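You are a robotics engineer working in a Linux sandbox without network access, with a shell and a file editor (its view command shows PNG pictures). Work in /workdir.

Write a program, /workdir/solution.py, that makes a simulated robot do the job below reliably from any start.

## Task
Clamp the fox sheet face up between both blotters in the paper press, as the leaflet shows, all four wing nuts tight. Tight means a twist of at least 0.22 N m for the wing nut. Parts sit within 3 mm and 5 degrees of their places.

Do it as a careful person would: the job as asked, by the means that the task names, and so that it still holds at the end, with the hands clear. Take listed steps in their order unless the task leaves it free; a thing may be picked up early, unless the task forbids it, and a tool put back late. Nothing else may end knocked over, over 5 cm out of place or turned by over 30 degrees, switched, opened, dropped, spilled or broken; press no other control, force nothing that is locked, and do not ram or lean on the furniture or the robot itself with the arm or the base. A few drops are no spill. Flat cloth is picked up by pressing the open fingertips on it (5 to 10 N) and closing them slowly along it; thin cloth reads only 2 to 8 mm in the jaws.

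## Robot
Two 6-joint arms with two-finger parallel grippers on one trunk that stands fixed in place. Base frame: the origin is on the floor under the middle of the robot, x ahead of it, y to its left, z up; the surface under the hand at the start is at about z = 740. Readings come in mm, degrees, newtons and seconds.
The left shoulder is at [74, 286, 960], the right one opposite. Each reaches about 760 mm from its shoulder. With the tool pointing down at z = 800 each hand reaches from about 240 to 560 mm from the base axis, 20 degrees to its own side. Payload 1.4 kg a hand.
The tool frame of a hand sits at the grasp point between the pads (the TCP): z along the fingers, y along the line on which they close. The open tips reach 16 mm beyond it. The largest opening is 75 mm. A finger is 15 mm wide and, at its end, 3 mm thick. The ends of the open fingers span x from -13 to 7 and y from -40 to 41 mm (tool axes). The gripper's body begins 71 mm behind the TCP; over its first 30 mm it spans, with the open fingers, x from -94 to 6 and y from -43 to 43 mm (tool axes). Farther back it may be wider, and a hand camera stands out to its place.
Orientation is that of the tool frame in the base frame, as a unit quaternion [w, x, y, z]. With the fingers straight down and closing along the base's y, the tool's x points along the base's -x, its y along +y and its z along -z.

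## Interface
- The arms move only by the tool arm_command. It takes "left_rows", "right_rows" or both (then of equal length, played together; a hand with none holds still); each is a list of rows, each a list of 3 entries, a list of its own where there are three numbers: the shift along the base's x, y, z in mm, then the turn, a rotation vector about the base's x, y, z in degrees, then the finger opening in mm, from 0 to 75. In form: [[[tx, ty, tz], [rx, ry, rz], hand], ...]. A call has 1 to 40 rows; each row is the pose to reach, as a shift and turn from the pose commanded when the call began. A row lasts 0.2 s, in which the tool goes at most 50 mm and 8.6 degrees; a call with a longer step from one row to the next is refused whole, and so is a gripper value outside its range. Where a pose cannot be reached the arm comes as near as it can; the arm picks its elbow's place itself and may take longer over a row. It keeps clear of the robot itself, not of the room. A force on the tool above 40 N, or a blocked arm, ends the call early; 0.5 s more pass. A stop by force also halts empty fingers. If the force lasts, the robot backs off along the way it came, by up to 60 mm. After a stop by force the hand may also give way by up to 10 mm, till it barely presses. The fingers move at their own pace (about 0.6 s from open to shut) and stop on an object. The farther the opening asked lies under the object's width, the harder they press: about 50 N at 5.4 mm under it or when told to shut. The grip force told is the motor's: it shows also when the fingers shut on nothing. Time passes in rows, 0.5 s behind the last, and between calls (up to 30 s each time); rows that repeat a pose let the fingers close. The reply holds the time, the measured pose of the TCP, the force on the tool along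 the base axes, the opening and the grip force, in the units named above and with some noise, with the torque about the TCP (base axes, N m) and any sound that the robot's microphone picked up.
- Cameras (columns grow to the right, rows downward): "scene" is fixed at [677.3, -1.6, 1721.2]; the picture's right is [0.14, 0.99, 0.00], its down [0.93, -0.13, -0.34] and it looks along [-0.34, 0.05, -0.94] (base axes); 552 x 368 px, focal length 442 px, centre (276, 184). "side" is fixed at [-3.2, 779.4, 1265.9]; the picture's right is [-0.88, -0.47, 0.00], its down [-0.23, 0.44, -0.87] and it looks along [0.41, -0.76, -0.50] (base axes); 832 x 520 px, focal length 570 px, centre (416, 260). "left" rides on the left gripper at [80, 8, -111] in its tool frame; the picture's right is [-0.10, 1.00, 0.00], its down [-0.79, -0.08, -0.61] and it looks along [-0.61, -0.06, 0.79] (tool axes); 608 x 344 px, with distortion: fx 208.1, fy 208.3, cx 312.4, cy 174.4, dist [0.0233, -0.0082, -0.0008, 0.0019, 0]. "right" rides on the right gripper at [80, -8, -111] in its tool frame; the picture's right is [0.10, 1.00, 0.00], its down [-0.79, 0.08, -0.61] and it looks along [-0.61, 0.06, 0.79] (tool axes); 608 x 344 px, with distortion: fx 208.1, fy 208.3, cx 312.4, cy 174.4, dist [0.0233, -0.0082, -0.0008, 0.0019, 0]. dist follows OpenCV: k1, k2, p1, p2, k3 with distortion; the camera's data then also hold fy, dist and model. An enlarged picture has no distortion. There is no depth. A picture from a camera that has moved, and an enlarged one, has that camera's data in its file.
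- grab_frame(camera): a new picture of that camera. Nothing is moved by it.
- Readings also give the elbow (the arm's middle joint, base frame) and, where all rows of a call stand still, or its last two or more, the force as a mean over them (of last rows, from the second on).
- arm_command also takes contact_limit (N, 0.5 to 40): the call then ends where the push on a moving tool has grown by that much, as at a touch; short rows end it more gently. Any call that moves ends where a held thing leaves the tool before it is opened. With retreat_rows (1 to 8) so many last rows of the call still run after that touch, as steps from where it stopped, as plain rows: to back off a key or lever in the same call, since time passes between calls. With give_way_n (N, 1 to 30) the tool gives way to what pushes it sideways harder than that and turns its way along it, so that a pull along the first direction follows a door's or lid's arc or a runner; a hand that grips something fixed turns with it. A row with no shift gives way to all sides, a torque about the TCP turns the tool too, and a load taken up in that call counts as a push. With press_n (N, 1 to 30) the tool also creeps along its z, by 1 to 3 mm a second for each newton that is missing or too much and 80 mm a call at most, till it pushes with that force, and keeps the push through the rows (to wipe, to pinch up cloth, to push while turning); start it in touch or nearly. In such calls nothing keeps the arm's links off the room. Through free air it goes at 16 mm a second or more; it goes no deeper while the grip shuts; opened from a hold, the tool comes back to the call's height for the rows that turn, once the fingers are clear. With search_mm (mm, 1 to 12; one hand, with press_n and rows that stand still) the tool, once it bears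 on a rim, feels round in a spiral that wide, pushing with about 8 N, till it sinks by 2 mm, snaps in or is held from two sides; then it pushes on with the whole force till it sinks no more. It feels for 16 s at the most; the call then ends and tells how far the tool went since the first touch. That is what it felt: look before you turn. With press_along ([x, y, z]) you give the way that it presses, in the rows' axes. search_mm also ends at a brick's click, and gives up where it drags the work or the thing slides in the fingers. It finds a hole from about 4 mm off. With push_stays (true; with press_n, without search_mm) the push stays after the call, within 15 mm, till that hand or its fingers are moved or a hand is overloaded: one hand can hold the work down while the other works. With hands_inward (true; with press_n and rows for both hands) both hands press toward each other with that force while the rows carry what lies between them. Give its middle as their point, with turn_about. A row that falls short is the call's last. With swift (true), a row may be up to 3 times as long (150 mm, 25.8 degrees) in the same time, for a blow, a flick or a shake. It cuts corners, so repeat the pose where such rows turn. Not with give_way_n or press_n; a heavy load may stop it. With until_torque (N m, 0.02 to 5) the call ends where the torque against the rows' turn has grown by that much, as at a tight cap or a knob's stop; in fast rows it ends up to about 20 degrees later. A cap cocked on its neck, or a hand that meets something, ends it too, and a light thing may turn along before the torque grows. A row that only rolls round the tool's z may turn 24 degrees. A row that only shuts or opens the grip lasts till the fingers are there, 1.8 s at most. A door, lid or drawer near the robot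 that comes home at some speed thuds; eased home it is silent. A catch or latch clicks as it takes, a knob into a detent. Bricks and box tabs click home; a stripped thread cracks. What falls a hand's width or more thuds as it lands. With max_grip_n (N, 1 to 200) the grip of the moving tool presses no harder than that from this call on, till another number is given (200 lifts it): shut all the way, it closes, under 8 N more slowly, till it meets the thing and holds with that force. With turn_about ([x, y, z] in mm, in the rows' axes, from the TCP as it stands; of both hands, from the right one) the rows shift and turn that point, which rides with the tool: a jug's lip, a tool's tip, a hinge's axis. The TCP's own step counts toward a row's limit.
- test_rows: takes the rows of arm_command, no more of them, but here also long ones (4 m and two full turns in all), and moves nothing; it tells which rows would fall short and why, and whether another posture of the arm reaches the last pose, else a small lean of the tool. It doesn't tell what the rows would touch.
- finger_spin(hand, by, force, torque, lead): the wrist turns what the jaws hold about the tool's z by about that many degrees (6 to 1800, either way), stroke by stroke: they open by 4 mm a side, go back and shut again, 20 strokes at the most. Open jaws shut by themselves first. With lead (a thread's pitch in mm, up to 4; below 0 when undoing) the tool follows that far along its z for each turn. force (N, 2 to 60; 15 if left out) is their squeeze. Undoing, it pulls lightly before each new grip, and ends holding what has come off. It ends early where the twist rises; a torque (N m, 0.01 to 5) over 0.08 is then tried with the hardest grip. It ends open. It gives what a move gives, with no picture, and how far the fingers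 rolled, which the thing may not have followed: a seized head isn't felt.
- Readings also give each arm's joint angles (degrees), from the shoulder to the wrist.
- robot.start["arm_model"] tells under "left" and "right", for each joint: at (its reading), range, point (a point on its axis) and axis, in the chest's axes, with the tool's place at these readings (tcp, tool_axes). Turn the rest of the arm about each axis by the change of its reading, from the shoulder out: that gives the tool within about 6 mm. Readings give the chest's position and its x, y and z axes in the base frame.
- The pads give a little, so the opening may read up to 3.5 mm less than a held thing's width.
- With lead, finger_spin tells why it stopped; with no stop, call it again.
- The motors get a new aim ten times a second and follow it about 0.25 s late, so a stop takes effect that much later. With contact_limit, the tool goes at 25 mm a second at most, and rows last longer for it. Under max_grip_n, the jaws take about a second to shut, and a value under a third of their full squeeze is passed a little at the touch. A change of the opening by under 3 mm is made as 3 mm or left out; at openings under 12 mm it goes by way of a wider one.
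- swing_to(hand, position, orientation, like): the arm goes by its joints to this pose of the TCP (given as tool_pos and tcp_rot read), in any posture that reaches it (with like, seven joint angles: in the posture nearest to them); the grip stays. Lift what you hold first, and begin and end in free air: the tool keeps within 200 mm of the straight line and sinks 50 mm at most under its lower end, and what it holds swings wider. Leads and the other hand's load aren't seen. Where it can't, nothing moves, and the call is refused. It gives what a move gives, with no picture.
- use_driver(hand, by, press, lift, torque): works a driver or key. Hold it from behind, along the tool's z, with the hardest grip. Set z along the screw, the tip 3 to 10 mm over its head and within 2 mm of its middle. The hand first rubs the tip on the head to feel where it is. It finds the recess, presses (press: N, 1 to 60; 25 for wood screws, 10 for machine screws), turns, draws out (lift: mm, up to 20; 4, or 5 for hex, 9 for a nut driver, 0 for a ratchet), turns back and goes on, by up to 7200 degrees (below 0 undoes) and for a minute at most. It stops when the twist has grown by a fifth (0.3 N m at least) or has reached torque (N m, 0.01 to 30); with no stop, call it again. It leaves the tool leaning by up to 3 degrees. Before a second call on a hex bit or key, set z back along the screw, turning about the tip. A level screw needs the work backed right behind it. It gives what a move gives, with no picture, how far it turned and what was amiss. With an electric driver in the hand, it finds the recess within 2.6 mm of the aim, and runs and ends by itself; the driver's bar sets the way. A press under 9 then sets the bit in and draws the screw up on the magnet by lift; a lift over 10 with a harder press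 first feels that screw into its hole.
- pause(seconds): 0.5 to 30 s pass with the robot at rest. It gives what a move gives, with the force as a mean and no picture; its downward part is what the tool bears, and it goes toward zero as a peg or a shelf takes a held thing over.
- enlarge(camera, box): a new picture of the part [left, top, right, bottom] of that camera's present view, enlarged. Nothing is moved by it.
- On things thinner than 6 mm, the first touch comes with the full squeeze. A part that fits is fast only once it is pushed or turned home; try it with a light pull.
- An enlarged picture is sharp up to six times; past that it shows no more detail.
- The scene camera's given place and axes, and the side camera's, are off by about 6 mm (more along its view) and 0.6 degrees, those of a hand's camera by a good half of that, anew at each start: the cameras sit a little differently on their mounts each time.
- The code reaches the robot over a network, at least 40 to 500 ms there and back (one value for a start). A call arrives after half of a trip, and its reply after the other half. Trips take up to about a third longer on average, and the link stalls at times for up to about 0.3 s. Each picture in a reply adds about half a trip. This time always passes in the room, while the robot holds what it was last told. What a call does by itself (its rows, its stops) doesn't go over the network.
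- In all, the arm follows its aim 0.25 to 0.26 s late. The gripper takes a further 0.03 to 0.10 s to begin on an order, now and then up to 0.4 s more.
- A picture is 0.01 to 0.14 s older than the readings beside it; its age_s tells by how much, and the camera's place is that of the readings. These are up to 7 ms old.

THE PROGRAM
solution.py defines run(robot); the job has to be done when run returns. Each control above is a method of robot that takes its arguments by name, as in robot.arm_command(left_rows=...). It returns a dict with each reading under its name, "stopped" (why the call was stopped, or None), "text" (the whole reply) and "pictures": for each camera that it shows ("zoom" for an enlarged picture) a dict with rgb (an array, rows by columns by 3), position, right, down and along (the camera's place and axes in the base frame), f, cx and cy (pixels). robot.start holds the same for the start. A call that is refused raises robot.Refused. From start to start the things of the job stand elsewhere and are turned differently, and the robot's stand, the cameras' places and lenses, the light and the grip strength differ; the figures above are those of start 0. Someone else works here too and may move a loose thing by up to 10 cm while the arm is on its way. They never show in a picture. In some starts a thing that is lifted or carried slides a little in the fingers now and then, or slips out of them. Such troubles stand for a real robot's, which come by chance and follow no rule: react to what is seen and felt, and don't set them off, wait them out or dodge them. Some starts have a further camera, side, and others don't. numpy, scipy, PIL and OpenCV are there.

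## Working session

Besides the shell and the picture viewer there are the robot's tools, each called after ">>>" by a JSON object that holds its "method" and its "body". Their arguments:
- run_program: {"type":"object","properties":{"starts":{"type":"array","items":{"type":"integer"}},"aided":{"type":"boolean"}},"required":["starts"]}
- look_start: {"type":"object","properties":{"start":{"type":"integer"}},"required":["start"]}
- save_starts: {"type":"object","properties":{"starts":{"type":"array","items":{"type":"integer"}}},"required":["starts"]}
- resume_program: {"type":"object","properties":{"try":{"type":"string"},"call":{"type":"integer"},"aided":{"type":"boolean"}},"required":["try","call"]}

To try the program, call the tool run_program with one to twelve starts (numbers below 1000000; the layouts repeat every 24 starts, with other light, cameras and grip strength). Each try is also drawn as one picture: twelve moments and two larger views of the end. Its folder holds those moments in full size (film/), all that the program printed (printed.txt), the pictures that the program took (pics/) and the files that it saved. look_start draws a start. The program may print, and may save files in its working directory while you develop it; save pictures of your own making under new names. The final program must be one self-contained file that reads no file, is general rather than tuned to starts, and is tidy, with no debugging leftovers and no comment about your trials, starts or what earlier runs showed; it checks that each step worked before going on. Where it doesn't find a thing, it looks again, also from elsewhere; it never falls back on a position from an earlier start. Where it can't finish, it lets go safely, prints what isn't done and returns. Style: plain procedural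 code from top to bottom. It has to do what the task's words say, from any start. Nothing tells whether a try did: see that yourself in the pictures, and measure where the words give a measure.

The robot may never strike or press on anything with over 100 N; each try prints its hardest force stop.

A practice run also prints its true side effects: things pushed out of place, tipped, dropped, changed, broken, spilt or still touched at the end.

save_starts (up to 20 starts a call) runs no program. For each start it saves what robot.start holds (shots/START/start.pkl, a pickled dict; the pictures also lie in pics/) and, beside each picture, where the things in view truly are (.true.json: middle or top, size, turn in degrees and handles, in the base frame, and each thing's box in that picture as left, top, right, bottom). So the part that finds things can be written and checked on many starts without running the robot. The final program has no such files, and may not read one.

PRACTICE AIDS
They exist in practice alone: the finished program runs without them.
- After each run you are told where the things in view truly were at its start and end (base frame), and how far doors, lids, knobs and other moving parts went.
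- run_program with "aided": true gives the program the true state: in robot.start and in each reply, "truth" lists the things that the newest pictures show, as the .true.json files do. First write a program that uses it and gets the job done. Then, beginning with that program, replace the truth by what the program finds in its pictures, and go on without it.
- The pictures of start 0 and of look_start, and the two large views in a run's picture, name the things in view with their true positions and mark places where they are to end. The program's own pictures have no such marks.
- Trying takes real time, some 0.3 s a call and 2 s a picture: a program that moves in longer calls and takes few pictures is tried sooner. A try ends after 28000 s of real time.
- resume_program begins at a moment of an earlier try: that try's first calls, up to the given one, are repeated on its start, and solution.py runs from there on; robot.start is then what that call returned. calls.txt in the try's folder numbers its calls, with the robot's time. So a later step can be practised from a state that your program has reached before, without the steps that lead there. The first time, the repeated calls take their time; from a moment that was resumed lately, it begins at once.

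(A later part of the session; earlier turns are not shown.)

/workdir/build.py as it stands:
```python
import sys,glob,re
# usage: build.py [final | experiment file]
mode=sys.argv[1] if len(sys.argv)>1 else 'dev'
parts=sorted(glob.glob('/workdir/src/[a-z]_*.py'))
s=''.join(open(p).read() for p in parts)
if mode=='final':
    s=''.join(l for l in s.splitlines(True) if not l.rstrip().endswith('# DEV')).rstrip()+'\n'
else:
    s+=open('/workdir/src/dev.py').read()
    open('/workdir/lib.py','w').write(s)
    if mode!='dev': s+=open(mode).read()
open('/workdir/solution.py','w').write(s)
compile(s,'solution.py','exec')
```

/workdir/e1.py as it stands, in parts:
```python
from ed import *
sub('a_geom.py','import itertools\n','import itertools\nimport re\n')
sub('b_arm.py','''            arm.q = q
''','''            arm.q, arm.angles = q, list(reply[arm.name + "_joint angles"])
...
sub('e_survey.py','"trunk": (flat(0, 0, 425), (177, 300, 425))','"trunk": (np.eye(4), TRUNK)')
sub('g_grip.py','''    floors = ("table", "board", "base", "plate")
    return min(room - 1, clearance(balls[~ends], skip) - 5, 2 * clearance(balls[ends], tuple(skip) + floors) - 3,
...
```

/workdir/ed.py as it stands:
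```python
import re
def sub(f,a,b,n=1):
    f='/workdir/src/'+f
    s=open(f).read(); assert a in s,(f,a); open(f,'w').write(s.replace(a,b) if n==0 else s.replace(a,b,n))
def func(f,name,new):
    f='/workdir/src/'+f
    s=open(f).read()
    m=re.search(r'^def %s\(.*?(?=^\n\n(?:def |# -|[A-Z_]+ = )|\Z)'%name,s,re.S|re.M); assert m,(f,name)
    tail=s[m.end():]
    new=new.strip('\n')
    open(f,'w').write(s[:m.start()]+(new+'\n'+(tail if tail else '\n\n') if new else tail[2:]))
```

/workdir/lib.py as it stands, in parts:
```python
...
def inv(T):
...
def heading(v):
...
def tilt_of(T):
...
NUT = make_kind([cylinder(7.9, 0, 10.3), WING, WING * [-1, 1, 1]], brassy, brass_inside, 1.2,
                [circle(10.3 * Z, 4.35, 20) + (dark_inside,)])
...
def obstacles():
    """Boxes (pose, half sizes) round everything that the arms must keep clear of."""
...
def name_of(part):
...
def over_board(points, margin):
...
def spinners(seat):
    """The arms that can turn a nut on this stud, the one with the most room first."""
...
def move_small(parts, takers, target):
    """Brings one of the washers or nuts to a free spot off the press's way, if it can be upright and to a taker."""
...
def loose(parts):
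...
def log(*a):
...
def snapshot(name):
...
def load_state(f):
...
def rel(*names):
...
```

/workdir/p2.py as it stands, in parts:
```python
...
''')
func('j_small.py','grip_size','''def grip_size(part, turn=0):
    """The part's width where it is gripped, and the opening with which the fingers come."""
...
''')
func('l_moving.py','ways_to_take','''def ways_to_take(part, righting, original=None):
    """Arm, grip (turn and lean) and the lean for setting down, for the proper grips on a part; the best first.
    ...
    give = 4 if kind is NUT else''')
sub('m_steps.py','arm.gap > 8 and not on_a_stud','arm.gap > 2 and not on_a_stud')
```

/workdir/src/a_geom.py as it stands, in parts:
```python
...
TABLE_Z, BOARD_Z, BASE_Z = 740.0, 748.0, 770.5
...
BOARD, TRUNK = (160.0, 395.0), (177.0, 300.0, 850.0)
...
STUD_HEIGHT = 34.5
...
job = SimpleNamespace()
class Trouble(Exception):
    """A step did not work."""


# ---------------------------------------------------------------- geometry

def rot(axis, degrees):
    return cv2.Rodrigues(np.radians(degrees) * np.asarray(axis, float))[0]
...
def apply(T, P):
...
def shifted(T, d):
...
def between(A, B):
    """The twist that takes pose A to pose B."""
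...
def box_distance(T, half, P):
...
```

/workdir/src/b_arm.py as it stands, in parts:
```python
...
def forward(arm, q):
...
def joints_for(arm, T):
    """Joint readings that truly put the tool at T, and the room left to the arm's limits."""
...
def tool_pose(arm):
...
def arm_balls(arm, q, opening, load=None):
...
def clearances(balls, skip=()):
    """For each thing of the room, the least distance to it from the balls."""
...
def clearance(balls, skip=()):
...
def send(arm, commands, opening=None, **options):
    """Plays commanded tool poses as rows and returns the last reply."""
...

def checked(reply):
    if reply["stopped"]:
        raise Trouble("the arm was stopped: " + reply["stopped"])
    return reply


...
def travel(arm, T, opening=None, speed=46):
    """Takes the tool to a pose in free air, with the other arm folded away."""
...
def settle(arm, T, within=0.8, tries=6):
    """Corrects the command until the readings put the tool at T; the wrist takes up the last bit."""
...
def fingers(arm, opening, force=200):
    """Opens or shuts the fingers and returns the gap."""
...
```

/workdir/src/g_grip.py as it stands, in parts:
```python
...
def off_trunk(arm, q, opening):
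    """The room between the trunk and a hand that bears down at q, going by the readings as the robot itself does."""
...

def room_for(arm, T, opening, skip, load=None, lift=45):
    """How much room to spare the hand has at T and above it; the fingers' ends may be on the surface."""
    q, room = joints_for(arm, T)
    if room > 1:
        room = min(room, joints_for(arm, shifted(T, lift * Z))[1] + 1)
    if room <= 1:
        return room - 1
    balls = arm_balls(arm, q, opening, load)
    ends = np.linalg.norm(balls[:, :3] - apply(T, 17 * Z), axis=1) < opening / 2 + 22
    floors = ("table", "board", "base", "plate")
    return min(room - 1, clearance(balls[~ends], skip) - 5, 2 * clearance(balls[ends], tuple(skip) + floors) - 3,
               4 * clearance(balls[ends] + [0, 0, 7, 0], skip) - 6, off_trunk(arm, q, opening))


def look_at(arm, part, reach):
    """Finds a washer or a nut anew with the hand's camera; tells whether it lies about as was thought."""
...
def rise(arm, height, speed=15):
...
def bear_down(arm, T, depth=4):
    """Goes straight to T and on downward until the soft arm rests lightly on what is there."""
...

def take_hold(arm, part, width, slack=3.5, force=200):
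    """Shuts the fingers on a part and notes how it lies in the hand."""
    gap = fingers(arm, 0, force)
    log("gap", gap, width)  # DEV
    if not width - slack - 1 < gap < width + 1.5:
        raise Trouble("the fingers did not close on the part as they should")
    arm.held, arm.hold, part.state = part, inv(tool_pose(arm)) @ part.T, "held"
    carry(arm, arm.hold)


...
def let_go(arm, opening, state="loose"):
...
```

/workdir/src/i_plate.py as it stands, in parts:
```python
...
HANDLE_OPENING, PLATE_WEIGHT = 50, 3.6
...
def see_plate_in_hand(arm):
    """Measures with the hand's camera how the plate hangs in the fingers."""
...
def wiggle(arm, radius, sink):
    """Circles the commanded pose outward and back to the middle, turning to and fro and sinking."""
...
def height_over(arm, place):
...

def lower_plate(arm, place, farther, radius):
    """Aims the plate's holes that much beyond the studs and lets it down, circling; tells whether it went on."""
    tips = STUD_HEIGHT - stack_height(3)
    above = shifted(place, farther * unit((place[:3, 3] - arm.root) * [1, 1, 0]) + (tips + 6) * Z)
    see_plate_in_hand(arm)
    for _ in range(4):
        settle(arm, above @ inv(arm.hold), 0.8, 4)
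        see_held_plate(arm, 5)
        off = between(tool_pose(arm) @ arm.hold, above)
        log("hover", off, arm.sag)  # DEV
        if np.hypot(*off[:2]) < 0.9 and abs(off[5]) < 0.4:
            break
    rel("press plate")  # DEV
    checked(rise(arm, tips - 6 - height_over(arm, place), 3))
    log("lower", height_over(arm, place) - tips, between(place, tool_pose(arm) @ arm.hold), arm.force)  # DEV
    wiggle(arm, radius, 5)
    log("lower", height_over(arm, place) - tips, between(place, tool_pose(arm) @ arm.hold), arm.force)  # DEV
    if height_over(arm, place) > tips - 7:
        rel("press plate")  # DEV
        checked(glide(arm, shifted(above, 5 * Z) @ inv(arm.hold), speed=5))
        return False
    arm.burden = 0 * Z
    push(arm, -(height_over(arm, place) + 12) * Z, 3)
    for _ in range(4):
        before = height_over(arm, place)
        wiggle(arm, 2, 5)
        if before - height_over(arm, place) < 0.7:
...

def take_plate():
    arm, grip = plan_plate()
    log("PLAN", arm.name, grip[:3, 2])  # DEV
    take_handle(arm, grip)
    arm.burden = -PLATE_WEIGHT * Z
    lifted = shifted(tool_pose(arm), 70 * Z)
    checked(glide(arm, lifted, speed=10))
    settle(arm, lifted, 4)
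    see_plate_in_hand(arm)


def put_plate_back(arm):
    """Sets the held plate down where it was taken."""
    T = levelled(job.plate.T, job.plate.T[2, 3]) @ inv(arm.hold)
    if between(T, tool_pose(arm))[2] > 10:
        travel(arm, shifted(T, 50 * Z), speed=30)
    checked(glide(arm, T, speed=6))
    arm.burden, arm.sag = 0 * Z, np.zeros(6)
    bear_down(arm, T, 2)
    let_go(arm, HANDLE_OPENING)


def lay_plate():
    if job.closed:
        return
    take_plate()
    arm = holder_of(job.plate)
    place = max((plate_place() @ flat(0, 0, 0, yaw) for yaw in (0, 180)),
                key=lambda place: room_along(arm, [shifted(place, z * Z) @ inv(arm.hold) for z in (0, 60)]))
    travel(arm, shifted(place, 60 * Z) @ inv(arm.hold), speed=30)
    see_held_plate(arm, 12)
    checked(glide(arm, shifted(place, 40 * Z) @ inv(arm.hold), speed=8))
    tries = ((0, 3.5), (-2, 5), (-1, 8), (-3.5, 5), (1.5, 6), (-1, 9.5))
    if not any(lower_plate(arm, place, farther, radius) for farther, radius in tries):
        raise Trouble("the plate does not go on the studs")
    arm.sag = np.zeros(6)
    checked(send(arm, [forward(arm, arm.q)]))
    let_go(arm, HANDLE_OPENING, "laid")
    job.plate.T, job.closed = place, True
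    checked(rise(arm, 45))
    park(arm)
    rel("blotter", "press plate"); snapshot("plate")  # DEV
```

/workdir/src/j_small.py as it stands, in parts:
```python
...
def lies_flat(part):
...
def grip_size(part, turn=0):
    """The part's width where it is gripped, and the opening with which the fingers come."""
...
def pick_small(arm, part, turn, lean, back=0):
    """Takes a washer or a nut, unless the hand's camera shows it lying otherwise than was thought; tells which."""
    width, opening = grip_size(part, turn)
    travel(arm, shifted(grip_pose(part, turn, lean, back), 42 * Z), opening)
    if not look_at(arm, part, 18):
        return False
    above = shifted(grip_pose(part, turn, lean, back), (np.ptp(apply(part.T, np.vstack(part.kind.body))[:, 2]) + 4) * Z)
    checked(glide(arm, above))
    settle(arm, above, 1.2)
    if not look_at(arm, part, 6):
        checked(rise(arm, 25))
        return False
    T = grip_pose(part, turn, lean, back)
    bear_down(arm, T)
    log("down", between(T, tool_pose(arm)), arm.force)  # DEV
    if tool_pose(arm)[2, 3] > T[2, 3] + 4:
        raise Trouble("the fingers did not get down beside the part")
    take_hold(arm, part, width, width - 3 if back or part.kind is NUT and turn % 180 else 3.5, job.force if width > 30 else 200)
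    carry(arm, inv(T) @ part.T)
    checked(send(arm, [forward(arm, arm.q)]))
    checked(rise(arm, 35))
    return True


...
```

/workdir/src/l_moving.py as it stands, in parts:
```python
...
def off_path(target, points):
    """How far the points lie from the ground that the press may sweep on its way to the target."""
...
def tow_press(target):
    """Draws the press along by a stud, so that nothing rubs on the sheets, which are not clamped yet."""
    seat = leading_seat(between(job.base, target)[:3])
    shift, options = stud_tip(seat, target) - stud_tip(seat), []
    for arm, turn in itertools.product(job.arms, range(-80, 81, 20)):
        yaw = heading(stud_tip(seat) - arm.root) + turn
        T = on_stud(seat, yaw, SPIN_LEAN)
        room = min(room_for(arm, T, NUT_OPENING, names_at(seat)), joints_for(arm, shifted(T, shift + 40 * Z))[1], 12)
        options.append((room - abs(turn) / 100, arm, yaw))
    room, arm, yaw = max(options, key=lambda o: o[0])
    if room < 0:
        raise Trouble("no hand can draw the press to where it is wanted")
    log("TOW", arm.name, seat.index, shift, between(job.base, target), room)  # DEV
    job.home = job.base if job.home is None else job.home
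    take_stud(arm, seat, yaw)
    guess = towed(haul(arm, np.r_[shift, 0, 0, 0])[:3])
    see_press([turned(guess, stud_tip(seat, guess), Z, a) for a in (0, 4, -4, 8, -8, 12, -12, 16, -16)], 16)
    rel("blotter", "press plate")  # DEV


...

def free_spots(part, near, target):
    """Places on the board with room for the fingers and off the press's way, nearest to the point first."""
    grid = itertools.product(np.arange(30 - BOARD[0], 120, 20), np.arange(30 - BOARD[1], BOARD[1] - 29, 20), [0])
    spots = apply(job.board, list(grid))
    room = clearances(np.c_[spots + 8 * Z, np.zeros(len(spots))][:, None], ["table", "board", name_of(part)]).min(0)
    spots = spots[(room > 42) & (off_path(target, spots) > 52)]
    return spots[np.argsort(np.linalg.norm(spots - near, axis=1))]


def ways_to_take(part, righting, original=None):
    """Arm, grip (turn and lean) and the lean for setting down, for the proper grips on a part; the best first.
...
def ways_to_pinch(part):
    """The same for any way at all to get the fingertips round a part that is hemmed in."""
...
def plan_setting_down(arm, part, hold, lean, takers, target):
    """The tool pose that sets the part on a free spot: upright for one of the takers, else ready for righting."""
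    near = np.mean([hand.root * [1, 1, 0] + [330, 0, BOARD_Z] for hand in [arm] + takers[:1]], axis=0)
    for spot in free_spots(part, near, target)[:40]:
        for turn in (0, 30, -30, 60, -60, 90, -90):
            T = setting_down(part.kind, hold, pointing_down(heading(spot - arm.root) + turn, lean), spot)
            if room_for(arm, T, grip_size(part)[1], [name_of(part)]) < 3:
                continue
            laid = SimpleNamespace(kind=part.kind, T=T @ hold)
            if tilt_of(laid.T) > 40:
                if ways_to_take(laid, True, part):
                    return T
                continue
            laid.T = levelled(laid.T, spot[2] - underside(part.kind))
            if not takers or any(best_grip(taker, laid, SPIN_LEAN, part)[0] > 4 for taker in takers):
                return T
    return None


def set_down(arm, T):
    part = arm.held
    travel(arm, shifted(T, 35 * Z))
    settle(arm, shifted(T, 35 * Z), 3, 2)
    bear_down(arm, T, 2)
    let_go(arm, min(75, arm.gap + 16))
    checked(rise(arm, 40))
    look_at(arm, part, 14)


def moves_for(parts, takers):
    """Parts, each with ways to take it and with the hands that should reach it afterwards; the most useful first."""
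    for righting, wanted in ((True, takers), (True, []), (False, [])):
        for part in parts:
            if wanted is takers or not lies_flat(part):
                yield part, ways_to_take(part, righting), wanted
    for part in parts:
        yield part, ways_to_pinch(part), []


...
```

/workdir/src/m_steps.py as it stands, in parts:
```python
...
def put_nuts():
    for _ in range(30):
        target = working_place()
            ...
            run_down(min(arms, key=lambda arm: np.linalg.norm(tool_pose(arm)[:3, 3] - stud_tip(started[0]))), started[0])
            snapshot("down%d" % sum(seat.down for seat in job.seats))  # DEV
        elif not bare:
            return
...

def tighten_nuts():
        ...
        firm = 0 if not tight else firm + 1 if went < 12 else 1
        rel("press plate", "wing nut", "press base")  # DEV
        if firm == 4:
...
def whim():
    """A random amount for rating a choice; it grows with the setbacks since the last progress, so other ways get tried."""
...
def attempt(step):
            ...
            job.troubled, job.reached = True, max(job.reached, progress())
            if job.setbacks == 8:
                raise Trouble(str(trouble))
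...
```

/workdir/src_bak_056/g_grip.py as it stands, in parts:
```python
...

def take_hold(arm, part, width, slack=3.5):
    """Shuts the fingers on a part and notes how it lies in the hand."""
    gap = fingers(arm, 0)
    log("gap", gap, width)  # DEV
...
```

```bash
cd /workdir && cp -r src src_bak_060 && cat > e60.py <<'EOF'
from ed import *
sub('j_small.py', ", job.force if width > 30 else 200)", ")")
sub('g_grip.py', "def take_hold(arm, part, width, slack=3.5, force=200):", "def take_hold(arm, part, width, slack=3.5):")
sub('g_grip.py', "gap = fingers(arm, 0, force)", "gap = fingers(arm, 0)")
sub('a_geom.py', '''    """A step did not work."""
''', '''    """A step did not work."""


class Slip(Trouble):
    """What was held has left the fingers."""
''')
func('b_arm.py', 'checked', '''def checked(reply):
    if reply["stopped"]:
        raise (Slip if "left the tool" in reply["stopped"] else Trouble)("the arm was stopped: " + reply["stopped"])
    return reply
''')
func('l_moving.py', 'set_down', '''def set_down(arm, T):
    part = arm.held
    travel(arm, shifted(T, 35 * Z))
    settle(arm, shifted(T, 35 * Z), 3, 2)
    try:
        bear_down(arm, T, 2)
    except Slip:
        print("A part shifted in the fingers as it was set down.")
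    let_go(arm, min(75, max(arm.gap, grip_size(part)[0]) + 16))
    checked(rise(arm, 40))
    look_at(arm, part, 14)
''')
func('l_moving.py', 'free_spots', '''def free_spots(part, near, target):
    """Places on the board with room for the fingers and off the press's way; roomy ones near the point come first."""
    grid = itertools.product(np.arange(30 - BOARD[0], 120, 20), np.arange(30 - BOARD[1], BOARD[1] - 29, 20), [0])
    spots = apply(job.board, list(grid))
    room = clearances(np.c_[spots + 8 * Z, np.zeros(len(spots))][:, None], ["table", "board", name_of(part)]).min(0)
    cost = np.linalg.norm(spots - near, axis=1) - np.minimum(room, 60) - 25 * over_board(spots, -45)
    free = (room > 42) & (off_path(target, spots) > 52)
    return spots[free][np.argsort(cost[free])]
''')
sub('l_moving.py', '''    """The tool pose that sets the part on a free spot: upright for one of the takers, else ready for righting."""
    near = np.mean([hand.root * [1, 1, 0] + [330, 0, BOARD_Z] for hand in [arm] + takers[:1]], axis=0)
''', '''    """The tool pose that sets the part on a free spot: upright for one of the takers, else ready for righting.

    A nut is held poorly by its wing tips, so it is not carried far that way.
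    """
    near = np.mean([hand.root * [1, 1, 0] + [330, 0, BOARD_Z] for hand in [arm] + takers[:1]], axis=0)
    if part.kind is NUT and not lies_flat(part):
        near, takers = (3 * part.T[:3, 3] + near) / 4, takers and job.arms
''')
func('l_moving.py', 'moves_for', '''def moves_for(parts, takers):
    """Parts, each with ways to take it and with the hands that should reach it afterwards; the most useful first."""
    for righting, wanted in ((True, takers), (True, []), (False, [])):
        for part in parts:
            if (wanted is takers or not lies_flat(part)) and whim() < 4:
                yield part, ways_to_take(part, righting), wanted
    for part in parts:
        yield part, ways_to_pinch(part), []
''')
sub('m_steps.py', "if job.setbacks == 8:", "if job.setbacks == 12:")
func('g_grip.py', 'room_for', '''def off_board_edge(T, ends):
    """The room between the board's edge and the ends of the fingers, where they go down to the table beside it."""
    tip = apply(T, 17 * Z)
    if tip[2] > BOARD_Z - 2 or over_board(tip, 0):
        return 99
    return (box_distance(*obstacles()["board"], ends[:, :3] - (tip[2] - TABLE_Z) * Z) - ends[:, 3]).min()


def room_for(arm, T, opening, skip, load=None, lift=45):
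    """How much room to spare the hand has at T and above it; the fingers' ends may be on the surface."""
    q, room = joints_for(arm, T)
    if room > 1:
        room = min(room, joints_for(arm, shifted(T, lift * Z))[1] + 1)
    if room <= 1:
        return room - 1
    balls = arm_balls(arm, q, opening, load)
    ends = np.linalg.norm(balls[:, :3] - apply(T, 17 * Z), axis=1) < opening / 2 + 22
    floors = ("table", "board", "base", "plate")
    return min(room - 1, clearance(balls[~ends], skip) - 5, 2 * clearance(balls[ends], tuple(skip) + floors) - 3,
               4 * clearance(balls[ends] + [0, 0, 7, 0], skip) - 6, 2 * off_board_edge(T, balls[ends]) - 3,
               off_trunk(arm, q, opening))
''')
s = open('src/i_plate.py').read()
a = s.index('    if height_over(arm, place) > tips - 7:\n'); b = s.index('def take_plate():')
s = s[:a] + '''    if height_over(arm, place) < tips - 7 and seat_plate(arm, place):
        return True
    rel("press plate")  # DEV
    lift_off(arm)
    return False


''' + s[b:]
s = s.replace('def lower_plate(', '''def seat_plate(arm, place):
    """Lets the plate down the studs, which guide it, bearing ever less of its weight; tells whether it came home."""
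    for share in (-0.6, -0.2, 0.4, 0.8, 0.4, 1.2):
        arm.burden, before = share * PLATE_WEIGHT * Z, height_over(arm, place)
        checked(rise(arm, -np.clip(before + 2, 3, 12), 3))
        wiggle(arm, 2, 2)
        log("seat", share, before, height_over(arm, place), arm.force)  # DEV
        if share > 0 and before - height_over(arm, place) < 0.7:
            see_plate_in_hand(arm)
            log("seated?", height_over(arm, place))  # DEV
            if height_over(arm, place) < 4.5:
                return True
    return False


def lift_off(arm):
    """Raises the plate clear of the studs in short steps, each from where they have guided it."""
    arm.burden = -PLATE_WEIGHT * Z
    for _ in range(9):
        if height_over(arm, job.base) > STUD_HEIGHT + 6:
            return
        checked(rise(arm, 12, 5))
    raise Trouble("the plate does not come off the studs")


def lower_plate(''')
s = s.replace('''    if between(T, tool_pose(arm))[2] > 10:
        travel(''', '''    if between(T, tool_pose(arm))[2] > 10:
        lift_off(arm)
        travel(''')
s = s.replace('''    arm.sag = np.zeros(6)
    checked(send(arm, [forward(arm, arm.q)]))
    let_go(arm, HANDLE_OPENING, "laid")''', '''    arm.burden, arm.sag = 0 * Z, np.zeros(6)
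    checked(send(arm, [forward(arm, arm.q)]))
    let_go(arm, HANDLE_OPENING, "laid")''')
open('src/i_plate.py', 'w').write(s)
sub('m_steps.py', '''            snapshot("down%d" % sum(seat.down for seat in job.seats))  # DEV''', '''            rel("blotter", "fox sheet"); snapshot("down%d" % sum(seat.down for seat in job.seats))  # DEV''')
sub('m_steps.py', '''        rel("press plate", "wing nut", "press base")  # DEV''', '''        rel("blotter", "press plate")  # DEV''')
EOF
python3 e60.py && python3 build.py && grep -n "max_grip_n\|def fingers\|fingers(arm, [^)]*, " src/*.py; cat t40.py; cat t9.py | head -60
```

```text
src/b_arm.py:392:def fingers(arm, opening, force=200):
src/b_arm.py:394:    send(arm, [arm.command], opening, max_grip_n=force)
src/h_sheets.py:164:    fingers(arm, EASING_OPENINGS[1] + 2 * above / abs(low[2, 1]))
from off import *
import lib,sys,time
lib.log=print
lib.pick_small=lambda arm,part,*g: print('pick',arm.name,g) or False
for f in ['runs/047_start56/state_trouble995.pkl','runs/047_start56/state_trouble1045.pkl','runs/047_start51/state_trouble2040.pkl','runs/047_start51/state_trouble2087.pkl']:
    load_state(f); job.setbacks=0
    print(f,[(apply(inv(job.base),n.T[:3,3]).round(0),round(tilt_of(n.T)),round(heading(n.T[:3,0])-heading(job.base[:3,0]))) for n in loose(job.nuts)])
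    t=time.time()
    try: lib.move_small(loose(job.nuts),spinners([s for s in job.seats if not s.nut][0]),job.base)
    except Trouble as e: print(e)
    print(time.time()-t)
# dry run of the planners on all layouts
from off import *
import time,sys
def sim(s):
    setup(s);after_sheets();job.seats=new_seats();job.home=None;home=job.base
    job.plate.T=plate_place();job.plate.state='laid'
    ev=[]
    for a in job.arms: a.errors[12]=float(os.environ.get('DX',0))
    lib.log=lambda *a:None;lib.snapshot=lambda *a:None
    def pick(arm,part,turn,lean):
        T=grip_pose(part,turn,lean);arm.held=part;part.state='held';carry(arm,inv(T)@part.T);ev.append(arm.name[0].upper()+('w' if part.kind is WASHER else 'n')+('' if lean==11 else str(lean)));return True
    def fw(arm,seat,yaw):
        w=arm.held;w.T=flat(*stud_tip(seat)-(bare_length(seat)-4)*Z);w.state='on';seat.washer=w;arm.held=arm.load=None;ev[-1]+='>%d'%seat.index
    def sn(arm,seat):
        n=arm.held;n.T=flat(*stud_tip(seat)-9*Z);n.state='on';seat.nut=n;seat.down=True;arm.held=arm.load=None;ev[-1]+='>%d'%seat.index
    def sd(arm,T):
        p=arm.held;t=tilt_of(T@arm.hold);p.T=levelled(T@arm.hold,BOARD_Z-underside(p.kind));p.state='loose';arm.held=arm.load=None;ev[-1]+='~t%.0f'%t
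    def dp(t):
        ev.append("TOW(%.0f,%.0f,%.0f)"%tuple(between(job.base,t)[[0,1,5]]));job.home=home;press_is_at(t)
    lib.survey=lambda:None
    lib.pick_small,lib.fit_washer,lib.start_nut,lib.set_down,lib.tow_press=pick,fw,sn,sd,dp
    t0=time.time()
    try:
        put_washers();put_nuts()
        if job.home is not None: ev.append("back "+plan_slide(job.home)[0].name)
    except Trouble as e: ev.append('TROUBLE '+str(e))
    print(s,' '.join(ev),'%.0fs'%(time.time()-t0),flush=True)
for s in map(int,sys.argv[1:]): sim(s)
```

```bash
cd /workdir && python3 - <<'EOF'
from ed import *
func('b_arm.py','fingers','''def fingers(arm, opening):
    """Opens or shuts the fingers and returns the gap."""
    send(arm, [arm.command], opening)
    return arm.gap
''')
EOF
python3 build.py; sed -i 's/def pick(arm,part,turn,lean):/def pick(arm,part,turn,lean,back=0):/; s/T=grip_pose(part,turn,lean);/T=grip_pose(part,turn,lean,back);/' t9.py
ls runs/051_start80/state_trouble* runs/051_start82/state_trouble* | tr '\n' ' '; grep -h -E "TROUBLE|MOVE|NUT |WASHER " runs/051_start80/log.txt | cut -c1-170 | tail -24; (timeout 280 python3 t9.py 12 13 14 15 16 17 > t9a.txt 2>&1 &) ; timeout 280 python3 t9.py 18 19 20 21 22 23; sleep 20; cat t9a.txt
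```

```text
runs/051_start80/state_trouble1017.pkl runs/051_start80/state_trouble1042.pkl runs/051_start80/state_trouble1068.pkl runs/051_start80/state_trouble650.pkl runs/051_start80/state_trouble891.pkl runs/051_start80/state_trouble918.pkl runs/051_start80/state_trouble945.pkl runs/051_start80/state_trouble969.pkl runs/051_start80/state_trouble993.pkl runs/051_start82/state_trouble1067.pkl runs/051_start82/state_trouble1094.pkl runs/051_start82/state_trouble1121.pkl runs/051_start82/state_trouble1147.pkl runs/051_start82/state_trouble1263.pkl runs/051_start82/state_trouble1292.pkl runs/051_start82/state_trouble1322.pkl runs/051_start82/state_trouble1353.pkl runs/051_start82/state_trouble1383.pkl runs/051_start82/state_trouble1414.pkl runs/051_start82/state_trouble1443.pkl runs/051_start82/state_trouble1472.pkl runs/051_start82/state_trouble447.pkl runs/051_start82/state_trouble543.pkl runs/051_start82/state_trouble648.pkl runs/051_start82/state_trouble806.pkl runs/051_start82/state_trouble939.pkl [853 #509] WASHER left [398.81 437.31 752.19] 20 11 3 -10.41
[900 #542] NUT left [441.45 -85.91 747.75] 0 0
[1144 #632] MOVE left [415.89  43.43 755.7 ] 91.16 (0, -25) 44 [416.04 433.51 769.59]
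[1177 #650] TROUBLE put_nuts Trouble('the arm was stopped: stopped in row 8 (left hand): the held thing left the tool; the commanded pose is now the measured one')
[1205 #678] NUT left [422.41 431.48 747.95] 0 1
[1424 #757] MOVE right [ 441.32 -147.43  747.87] 1.12 (0, 5) 5 [422.52  32.15 765.61]
[1461 #778] NUT left [422.27  31.35 747.22] 0 2
[1679 #857] MOVE left [417.22 -38.67 755.59] 88.59 (0, 5) 5 [424.27 432.76 765.46]
[1715 #880] MOVE left [410.97 431.97 757.86] 88.27 (0, -19) 44 [418.11 436.31 769.52]
[1735 #891] TROUBLE put_nuts Trouble('the arm was stopped: stopped in row 14 (left hand): the held thing left the tool; the commanded pose is now the measured one')
[1754 #910] MOVE left [387.93 428.96 752.12] 118.10 (180, -25) -25 [424.51 454.31 765.73]
[1775 #918] TROUBLE put_nuts Trouble('the fingers did not get down beside the part')
[1791 #936] MOVE left [387.9  428.99 752.06] 117.88 (180, -25) -25 [424.52 454.3  765.73]
[1813 #945] TROUBLE put_nuts Trouble('the fingers did not get down beside the part')
[1830 #963] MOVE left [387.9  428.94 752.05] 118.41 (180, -25) -25 [424.51 454.32 765.73]
[1848 #969] TROUBLE put_nuts Trouble('the fingers did not get down beside the part')
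[1864 #987] MOVE left [387.92 428.96 752.07] 118.34 (180, -25) -25 [424.51 454.31 765.73]
[1883 #993] TROUBLE put_nuts Trouble('the fingers did not get down beside the part')
[1899 #1011] MOVE left [387.91 428.97 752.1 ] 118.22 (180, -25) -25 [424.52 454.31 765.73]
[1917 #1017] TROUBLE put_nuts Trouble('the fingers did not get down beside the part')
[1933 #1035] MOVE left [387.89 429.   752.03] 118.05 (180, -25) -25 [424.52 454.31 765.73]
[1953 #1042] TROUBLE put_nuts Trouble('the fingers did not get down beside the part')
[1969 #1060] MOVE left [387.92 428.97 752.04] 118.11 (180, -25) -25 [424.51 454.31 765.73]
[1990 #1068] TROUBLE put_nuts Trouble('the fingers did not get down beside the part')
18 Lw>2 Lw>1 Lw22>0 Lw~t1 TOW(-91,74,-1) Lw>3 Ln>0 Ln41~t21 Ln>2 Rn5~t0 Ln>1 Rn5~t0 Ln>3 back left 11s
19 Lw>2 Lw>1 Lw22>0 Lw-1~t16 TOW(-77,82,-5) Lw>3 Rn>2 Ln>0 Rn5~t0 Ln>1 Rn~t90 Rn5~t0 Ln>3 back left 14s
20 Lw>2 Lw>1 Lw22>0 TOW(-103,86,-2) Lw-1~t11 Lw>3 Rn>2 Ln>0 Rn-13~t33 Rn5~t0 Ln>1 Rn-13~t33 Rn5~t0 Ln>3 back left 14s
21 Lw>1 Lw22>2 TOW(-121,174,-14) Lw-25~t0 Lw>0 Lw-1~t1 Lw>3 Rn5~t0 Ln>0 Rn41~t21 Rn5~t0 Ln>2 Rn5~t0 Ln>1 Rn5~t0 Ln>3 back left 10s
22 Lw0>2 Lw>1 Lw>3 TOW(-21,30,-0) Lw23~t1 Lw>0 Ln>0 Rn>3 Rn-19~t27 Ln>2 Ln5~t90 Ln>1 back left 6s
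23 Lw>0 Lw>3 TOW(-91,83,6) Lw>2 Lw>1 Ln>0 Ln>2 Rn5~t0 Ln>1 Ln41~t21 Ln>3 back left 9s
12 Lw>0 Lw>2 Lw>1 Lw22>3 TOW(-40,30,0) Ln>0 Ln>2 Ln>1 Rn41~t21 Ln>3 back left 6s
13 Lw>2 Lw0>1 Lw22>0 TOW(-57,67,-5) Lw-25~t1 Lw>3 Rn>2 Rn41~t21 Ln>0 Ln41~t21 Ln>1 Rn5~t0 Ln>3 back left 9s
14 Lw>1 Lw22>2 Lw5~t0 Lw5~t0 TOW(-96,169,-17) Lw>0 Lw>3 Rn>2 Rn5~t0 Ln>0 Rn41~t21 Rn5~t0 Ln>1 Rn5~t0 Ln>3 back left 16s
15 Lw>2 Lw>1 TOW(-102,122,-8) Lw>0 Lw>3 Rn>2 Ln>0 Rn5~t0 Ln>1 Rn-13~t33 Rn5~t0 Ln>3 back left 9s
16 Lw>2 Lw>1 Lw-1~t9 Lw22>0 TOW(-77,82,-5) Lw-25~t1 Lw>3 Rn>2 Ln>0 Rn5~t0 Ln>1 Rn5~t0 Ln>3 back left 14s
17 Lw>2 Lw>1 Lw22>0 TOW(-102,87,-2) Lw>3 Rn>2 Ln>0 Ln41~t21 Ln>1 Rn-13~t33 Ln>3 back left 9s
```

```bash
cd /workdir && cat > t45.py <<'EOF'
from off import *
import lib,sys,time
lib.log=lambda *a: print(*a) if a[0]=='MOVE' else None
lib.pick_small=lambda arm,part,*g: False
for f in sys.argv[1:]:
    load_state(f)
    print(f,[(apply(inv(job.board),n.T[:3,3]).round(0),round(tilt_of(n.T)),round(heading(n.T[:3,0]))) for n in loose(job.nuts)])
    for sb in (0,3,4,5):
        job.setbacks=sb; job.reached=99; job.chance=np.random.default_rng(sb)
        t=time.time()
        try: lib.move_small(loose(job.nuts),spinners([s for s in job.seats if not s.nut][0]),job.base)
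        except Trouble as e: print(e)
        print('   %.0fs'%(time.time()-t))
EOF
python3 t45.py runs/051_start80/state_trouble918.pkl runs/051_start82/state_trouble1094.pkl runs/051_start82/state_trouble1292.pkl; grep -h -E "TROUBLE|MOVE" runs/051_start82/log.txt | cut -c1-150 | tail -28 | head -16
```

```text
runs/051_start80/state_trouble918.pkl [(array([-168.,  235.,    6.]), 118, 128)]
MOVE left [385.18 432.02 754.43] 118.11114088382784 (90, 42, 0) 42 [437.5  448.32 764.65]
   1s
MOVE left [385.18 432.02 754.43] 118.11114088382784 (285, -2, -5) -2 [447.99 456.03 765.18]
   1s
MOVE left [385.18 432.02 754.43] 118.11114088382784 (90, 42, 0) 42 [437.5  448.32 764.65]
   1s
MOVE left [385.18 432.02 754.43] 118.11114088382784 (105, 42, 0) 42 [437.08 448.22 764.65]
   1s
runs/051_start82/state_trouble1094.pkl [(array([-100., -154.,    8.]), 90, 68), (array([-109., -345.,   -0.]), 2, 26), (array([-109., -222.,   -0.]), 1, -5), (array([-109., -284.,   -0.]), 2, 10)]
MOVE left [429.42  48.22 755.51] 89.60238264583818 (180, 41) -28 [416.47  52.42 771.06]
   0s
MOVE left [429.42  48.22 755.51] 89.60238264583818 (180, 41) -28 [416.47  52.42 771.06]
   0s
MOVE right [421.33 -82.08 747.67] 1.5321011685445562 (0, 11) 8 [ 479.65 -163.13  766.09]
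   0s
MOVE right [421.33 -82.08 747.67] 1.5321011685445562 (0, 5) 2 [ 480.53 -162.85  765.67]
   0s
runs/051_start82/state_trouble1292.pkl [(array([-100., -154.,    8.]), 92, 68), (array([-108., -345.,   -0.]), 2, 26), (array([-109., -222.,   -0.]), 1, -5), (array([-108., -284.,   -0.]), 1, 10)]
MOVE left [429.88  48.09 755.55] 92.02529174119813 (180, 41) -28 [416.44  52.38 771.24]
   0s
MOVE left [429.88  48.09 755.55] 92.02529174119813 (180, 41) -28 [416.44  52.38 771.24]
   0s
MOVE right [421.6  -82.13 747.67] 1.2938014601662253 (0, 11) 11 [ 479.22 -163.27  766.01]
   0s
MOVE right [421.6  -82.13 747.67] 1.2938014601662253 (0, 5) 5 [ 480.13 -162.98  765.64]
   0s
[653 #447] TROUBLE lay_plate Trouble('the arm was stopped: stopped in row 10 (left hand): the held thing left the tool; the commanded pose is now the 
[783 #543] TROUBLE lay_plate Trouble('the plate is not in the hand as it was')
[927 #648] TROUBLE lay_plate Trouble('the plate is not in the hand as it was')
[1157 #806] TROUBLE lay_plate Trouble('the plate is not in the hand as it was')
[1348 #939] TROUBLE lay_plate Trouble('the arm was stopped: stopped in row 6 (left hand): the force on the tool passed its limit at 43 N (the readings
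[1504 #1064] MOVE left [361.73 242.21 749.43] 26.16 (180, 41) 14 [418.01 416.84 769.3 ]
[1510 #1067] TROUBLE put_washers Trouble('a part is not where it was seen')
[1526 #1091] MOVE left [361.26 242.22 743.93] 24.03 (180, 41) 17 [399.24 437.3  774.11]
[1542 #1094] TROUBLE put_washers Trouble('a part is not where it was seen')
[1557 #1118] MOVE left [361.23 242.18 743.87] 23.76 (180, 35) 11 [400.34 437.75 774.34]
[1573 #1121] TROUBLE put_washers Trouble('a part is not where it was seen')
[1588 #1145] MOVE left [361.19 242.11 743.97] 24.08 (180, 41) 17 [399.23 437.3  774.08]
[1604 #1147] TROUBLE put_washers Trouble('the arm was stopped: stopped in row 16 (left hand): the force on the tool passed its limit at 50 N (the read
[1622 #1174] MOVE left [360.78 380.21 751.87] 21.03 (180, 11) -10 [400.24 437.71 765.94]
[1734 #1260] MOVE left [361.55 242.1  751.89] 23.51 (180, 41) 17 [396.26 436.1  766.91]
[1748 #1263] TROUBLE put_washers Trouble('a part is not where it was seen')
```

```bash
cd /workdir && python3 build.py && tail -5 solution.py
```

```text
        if arm.torque[2] > 0.6: break
    log('PROBE', seat.index, out)
    send(arm, [forward(arm, arm.q)]); fingers(arm, NUT_OPENING)
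    log('PROBE went', wings - see_nut(arm, seat, foot, gap, wings + np.arange(0, 180, 15))[2])
    rise(arm, 35)
```

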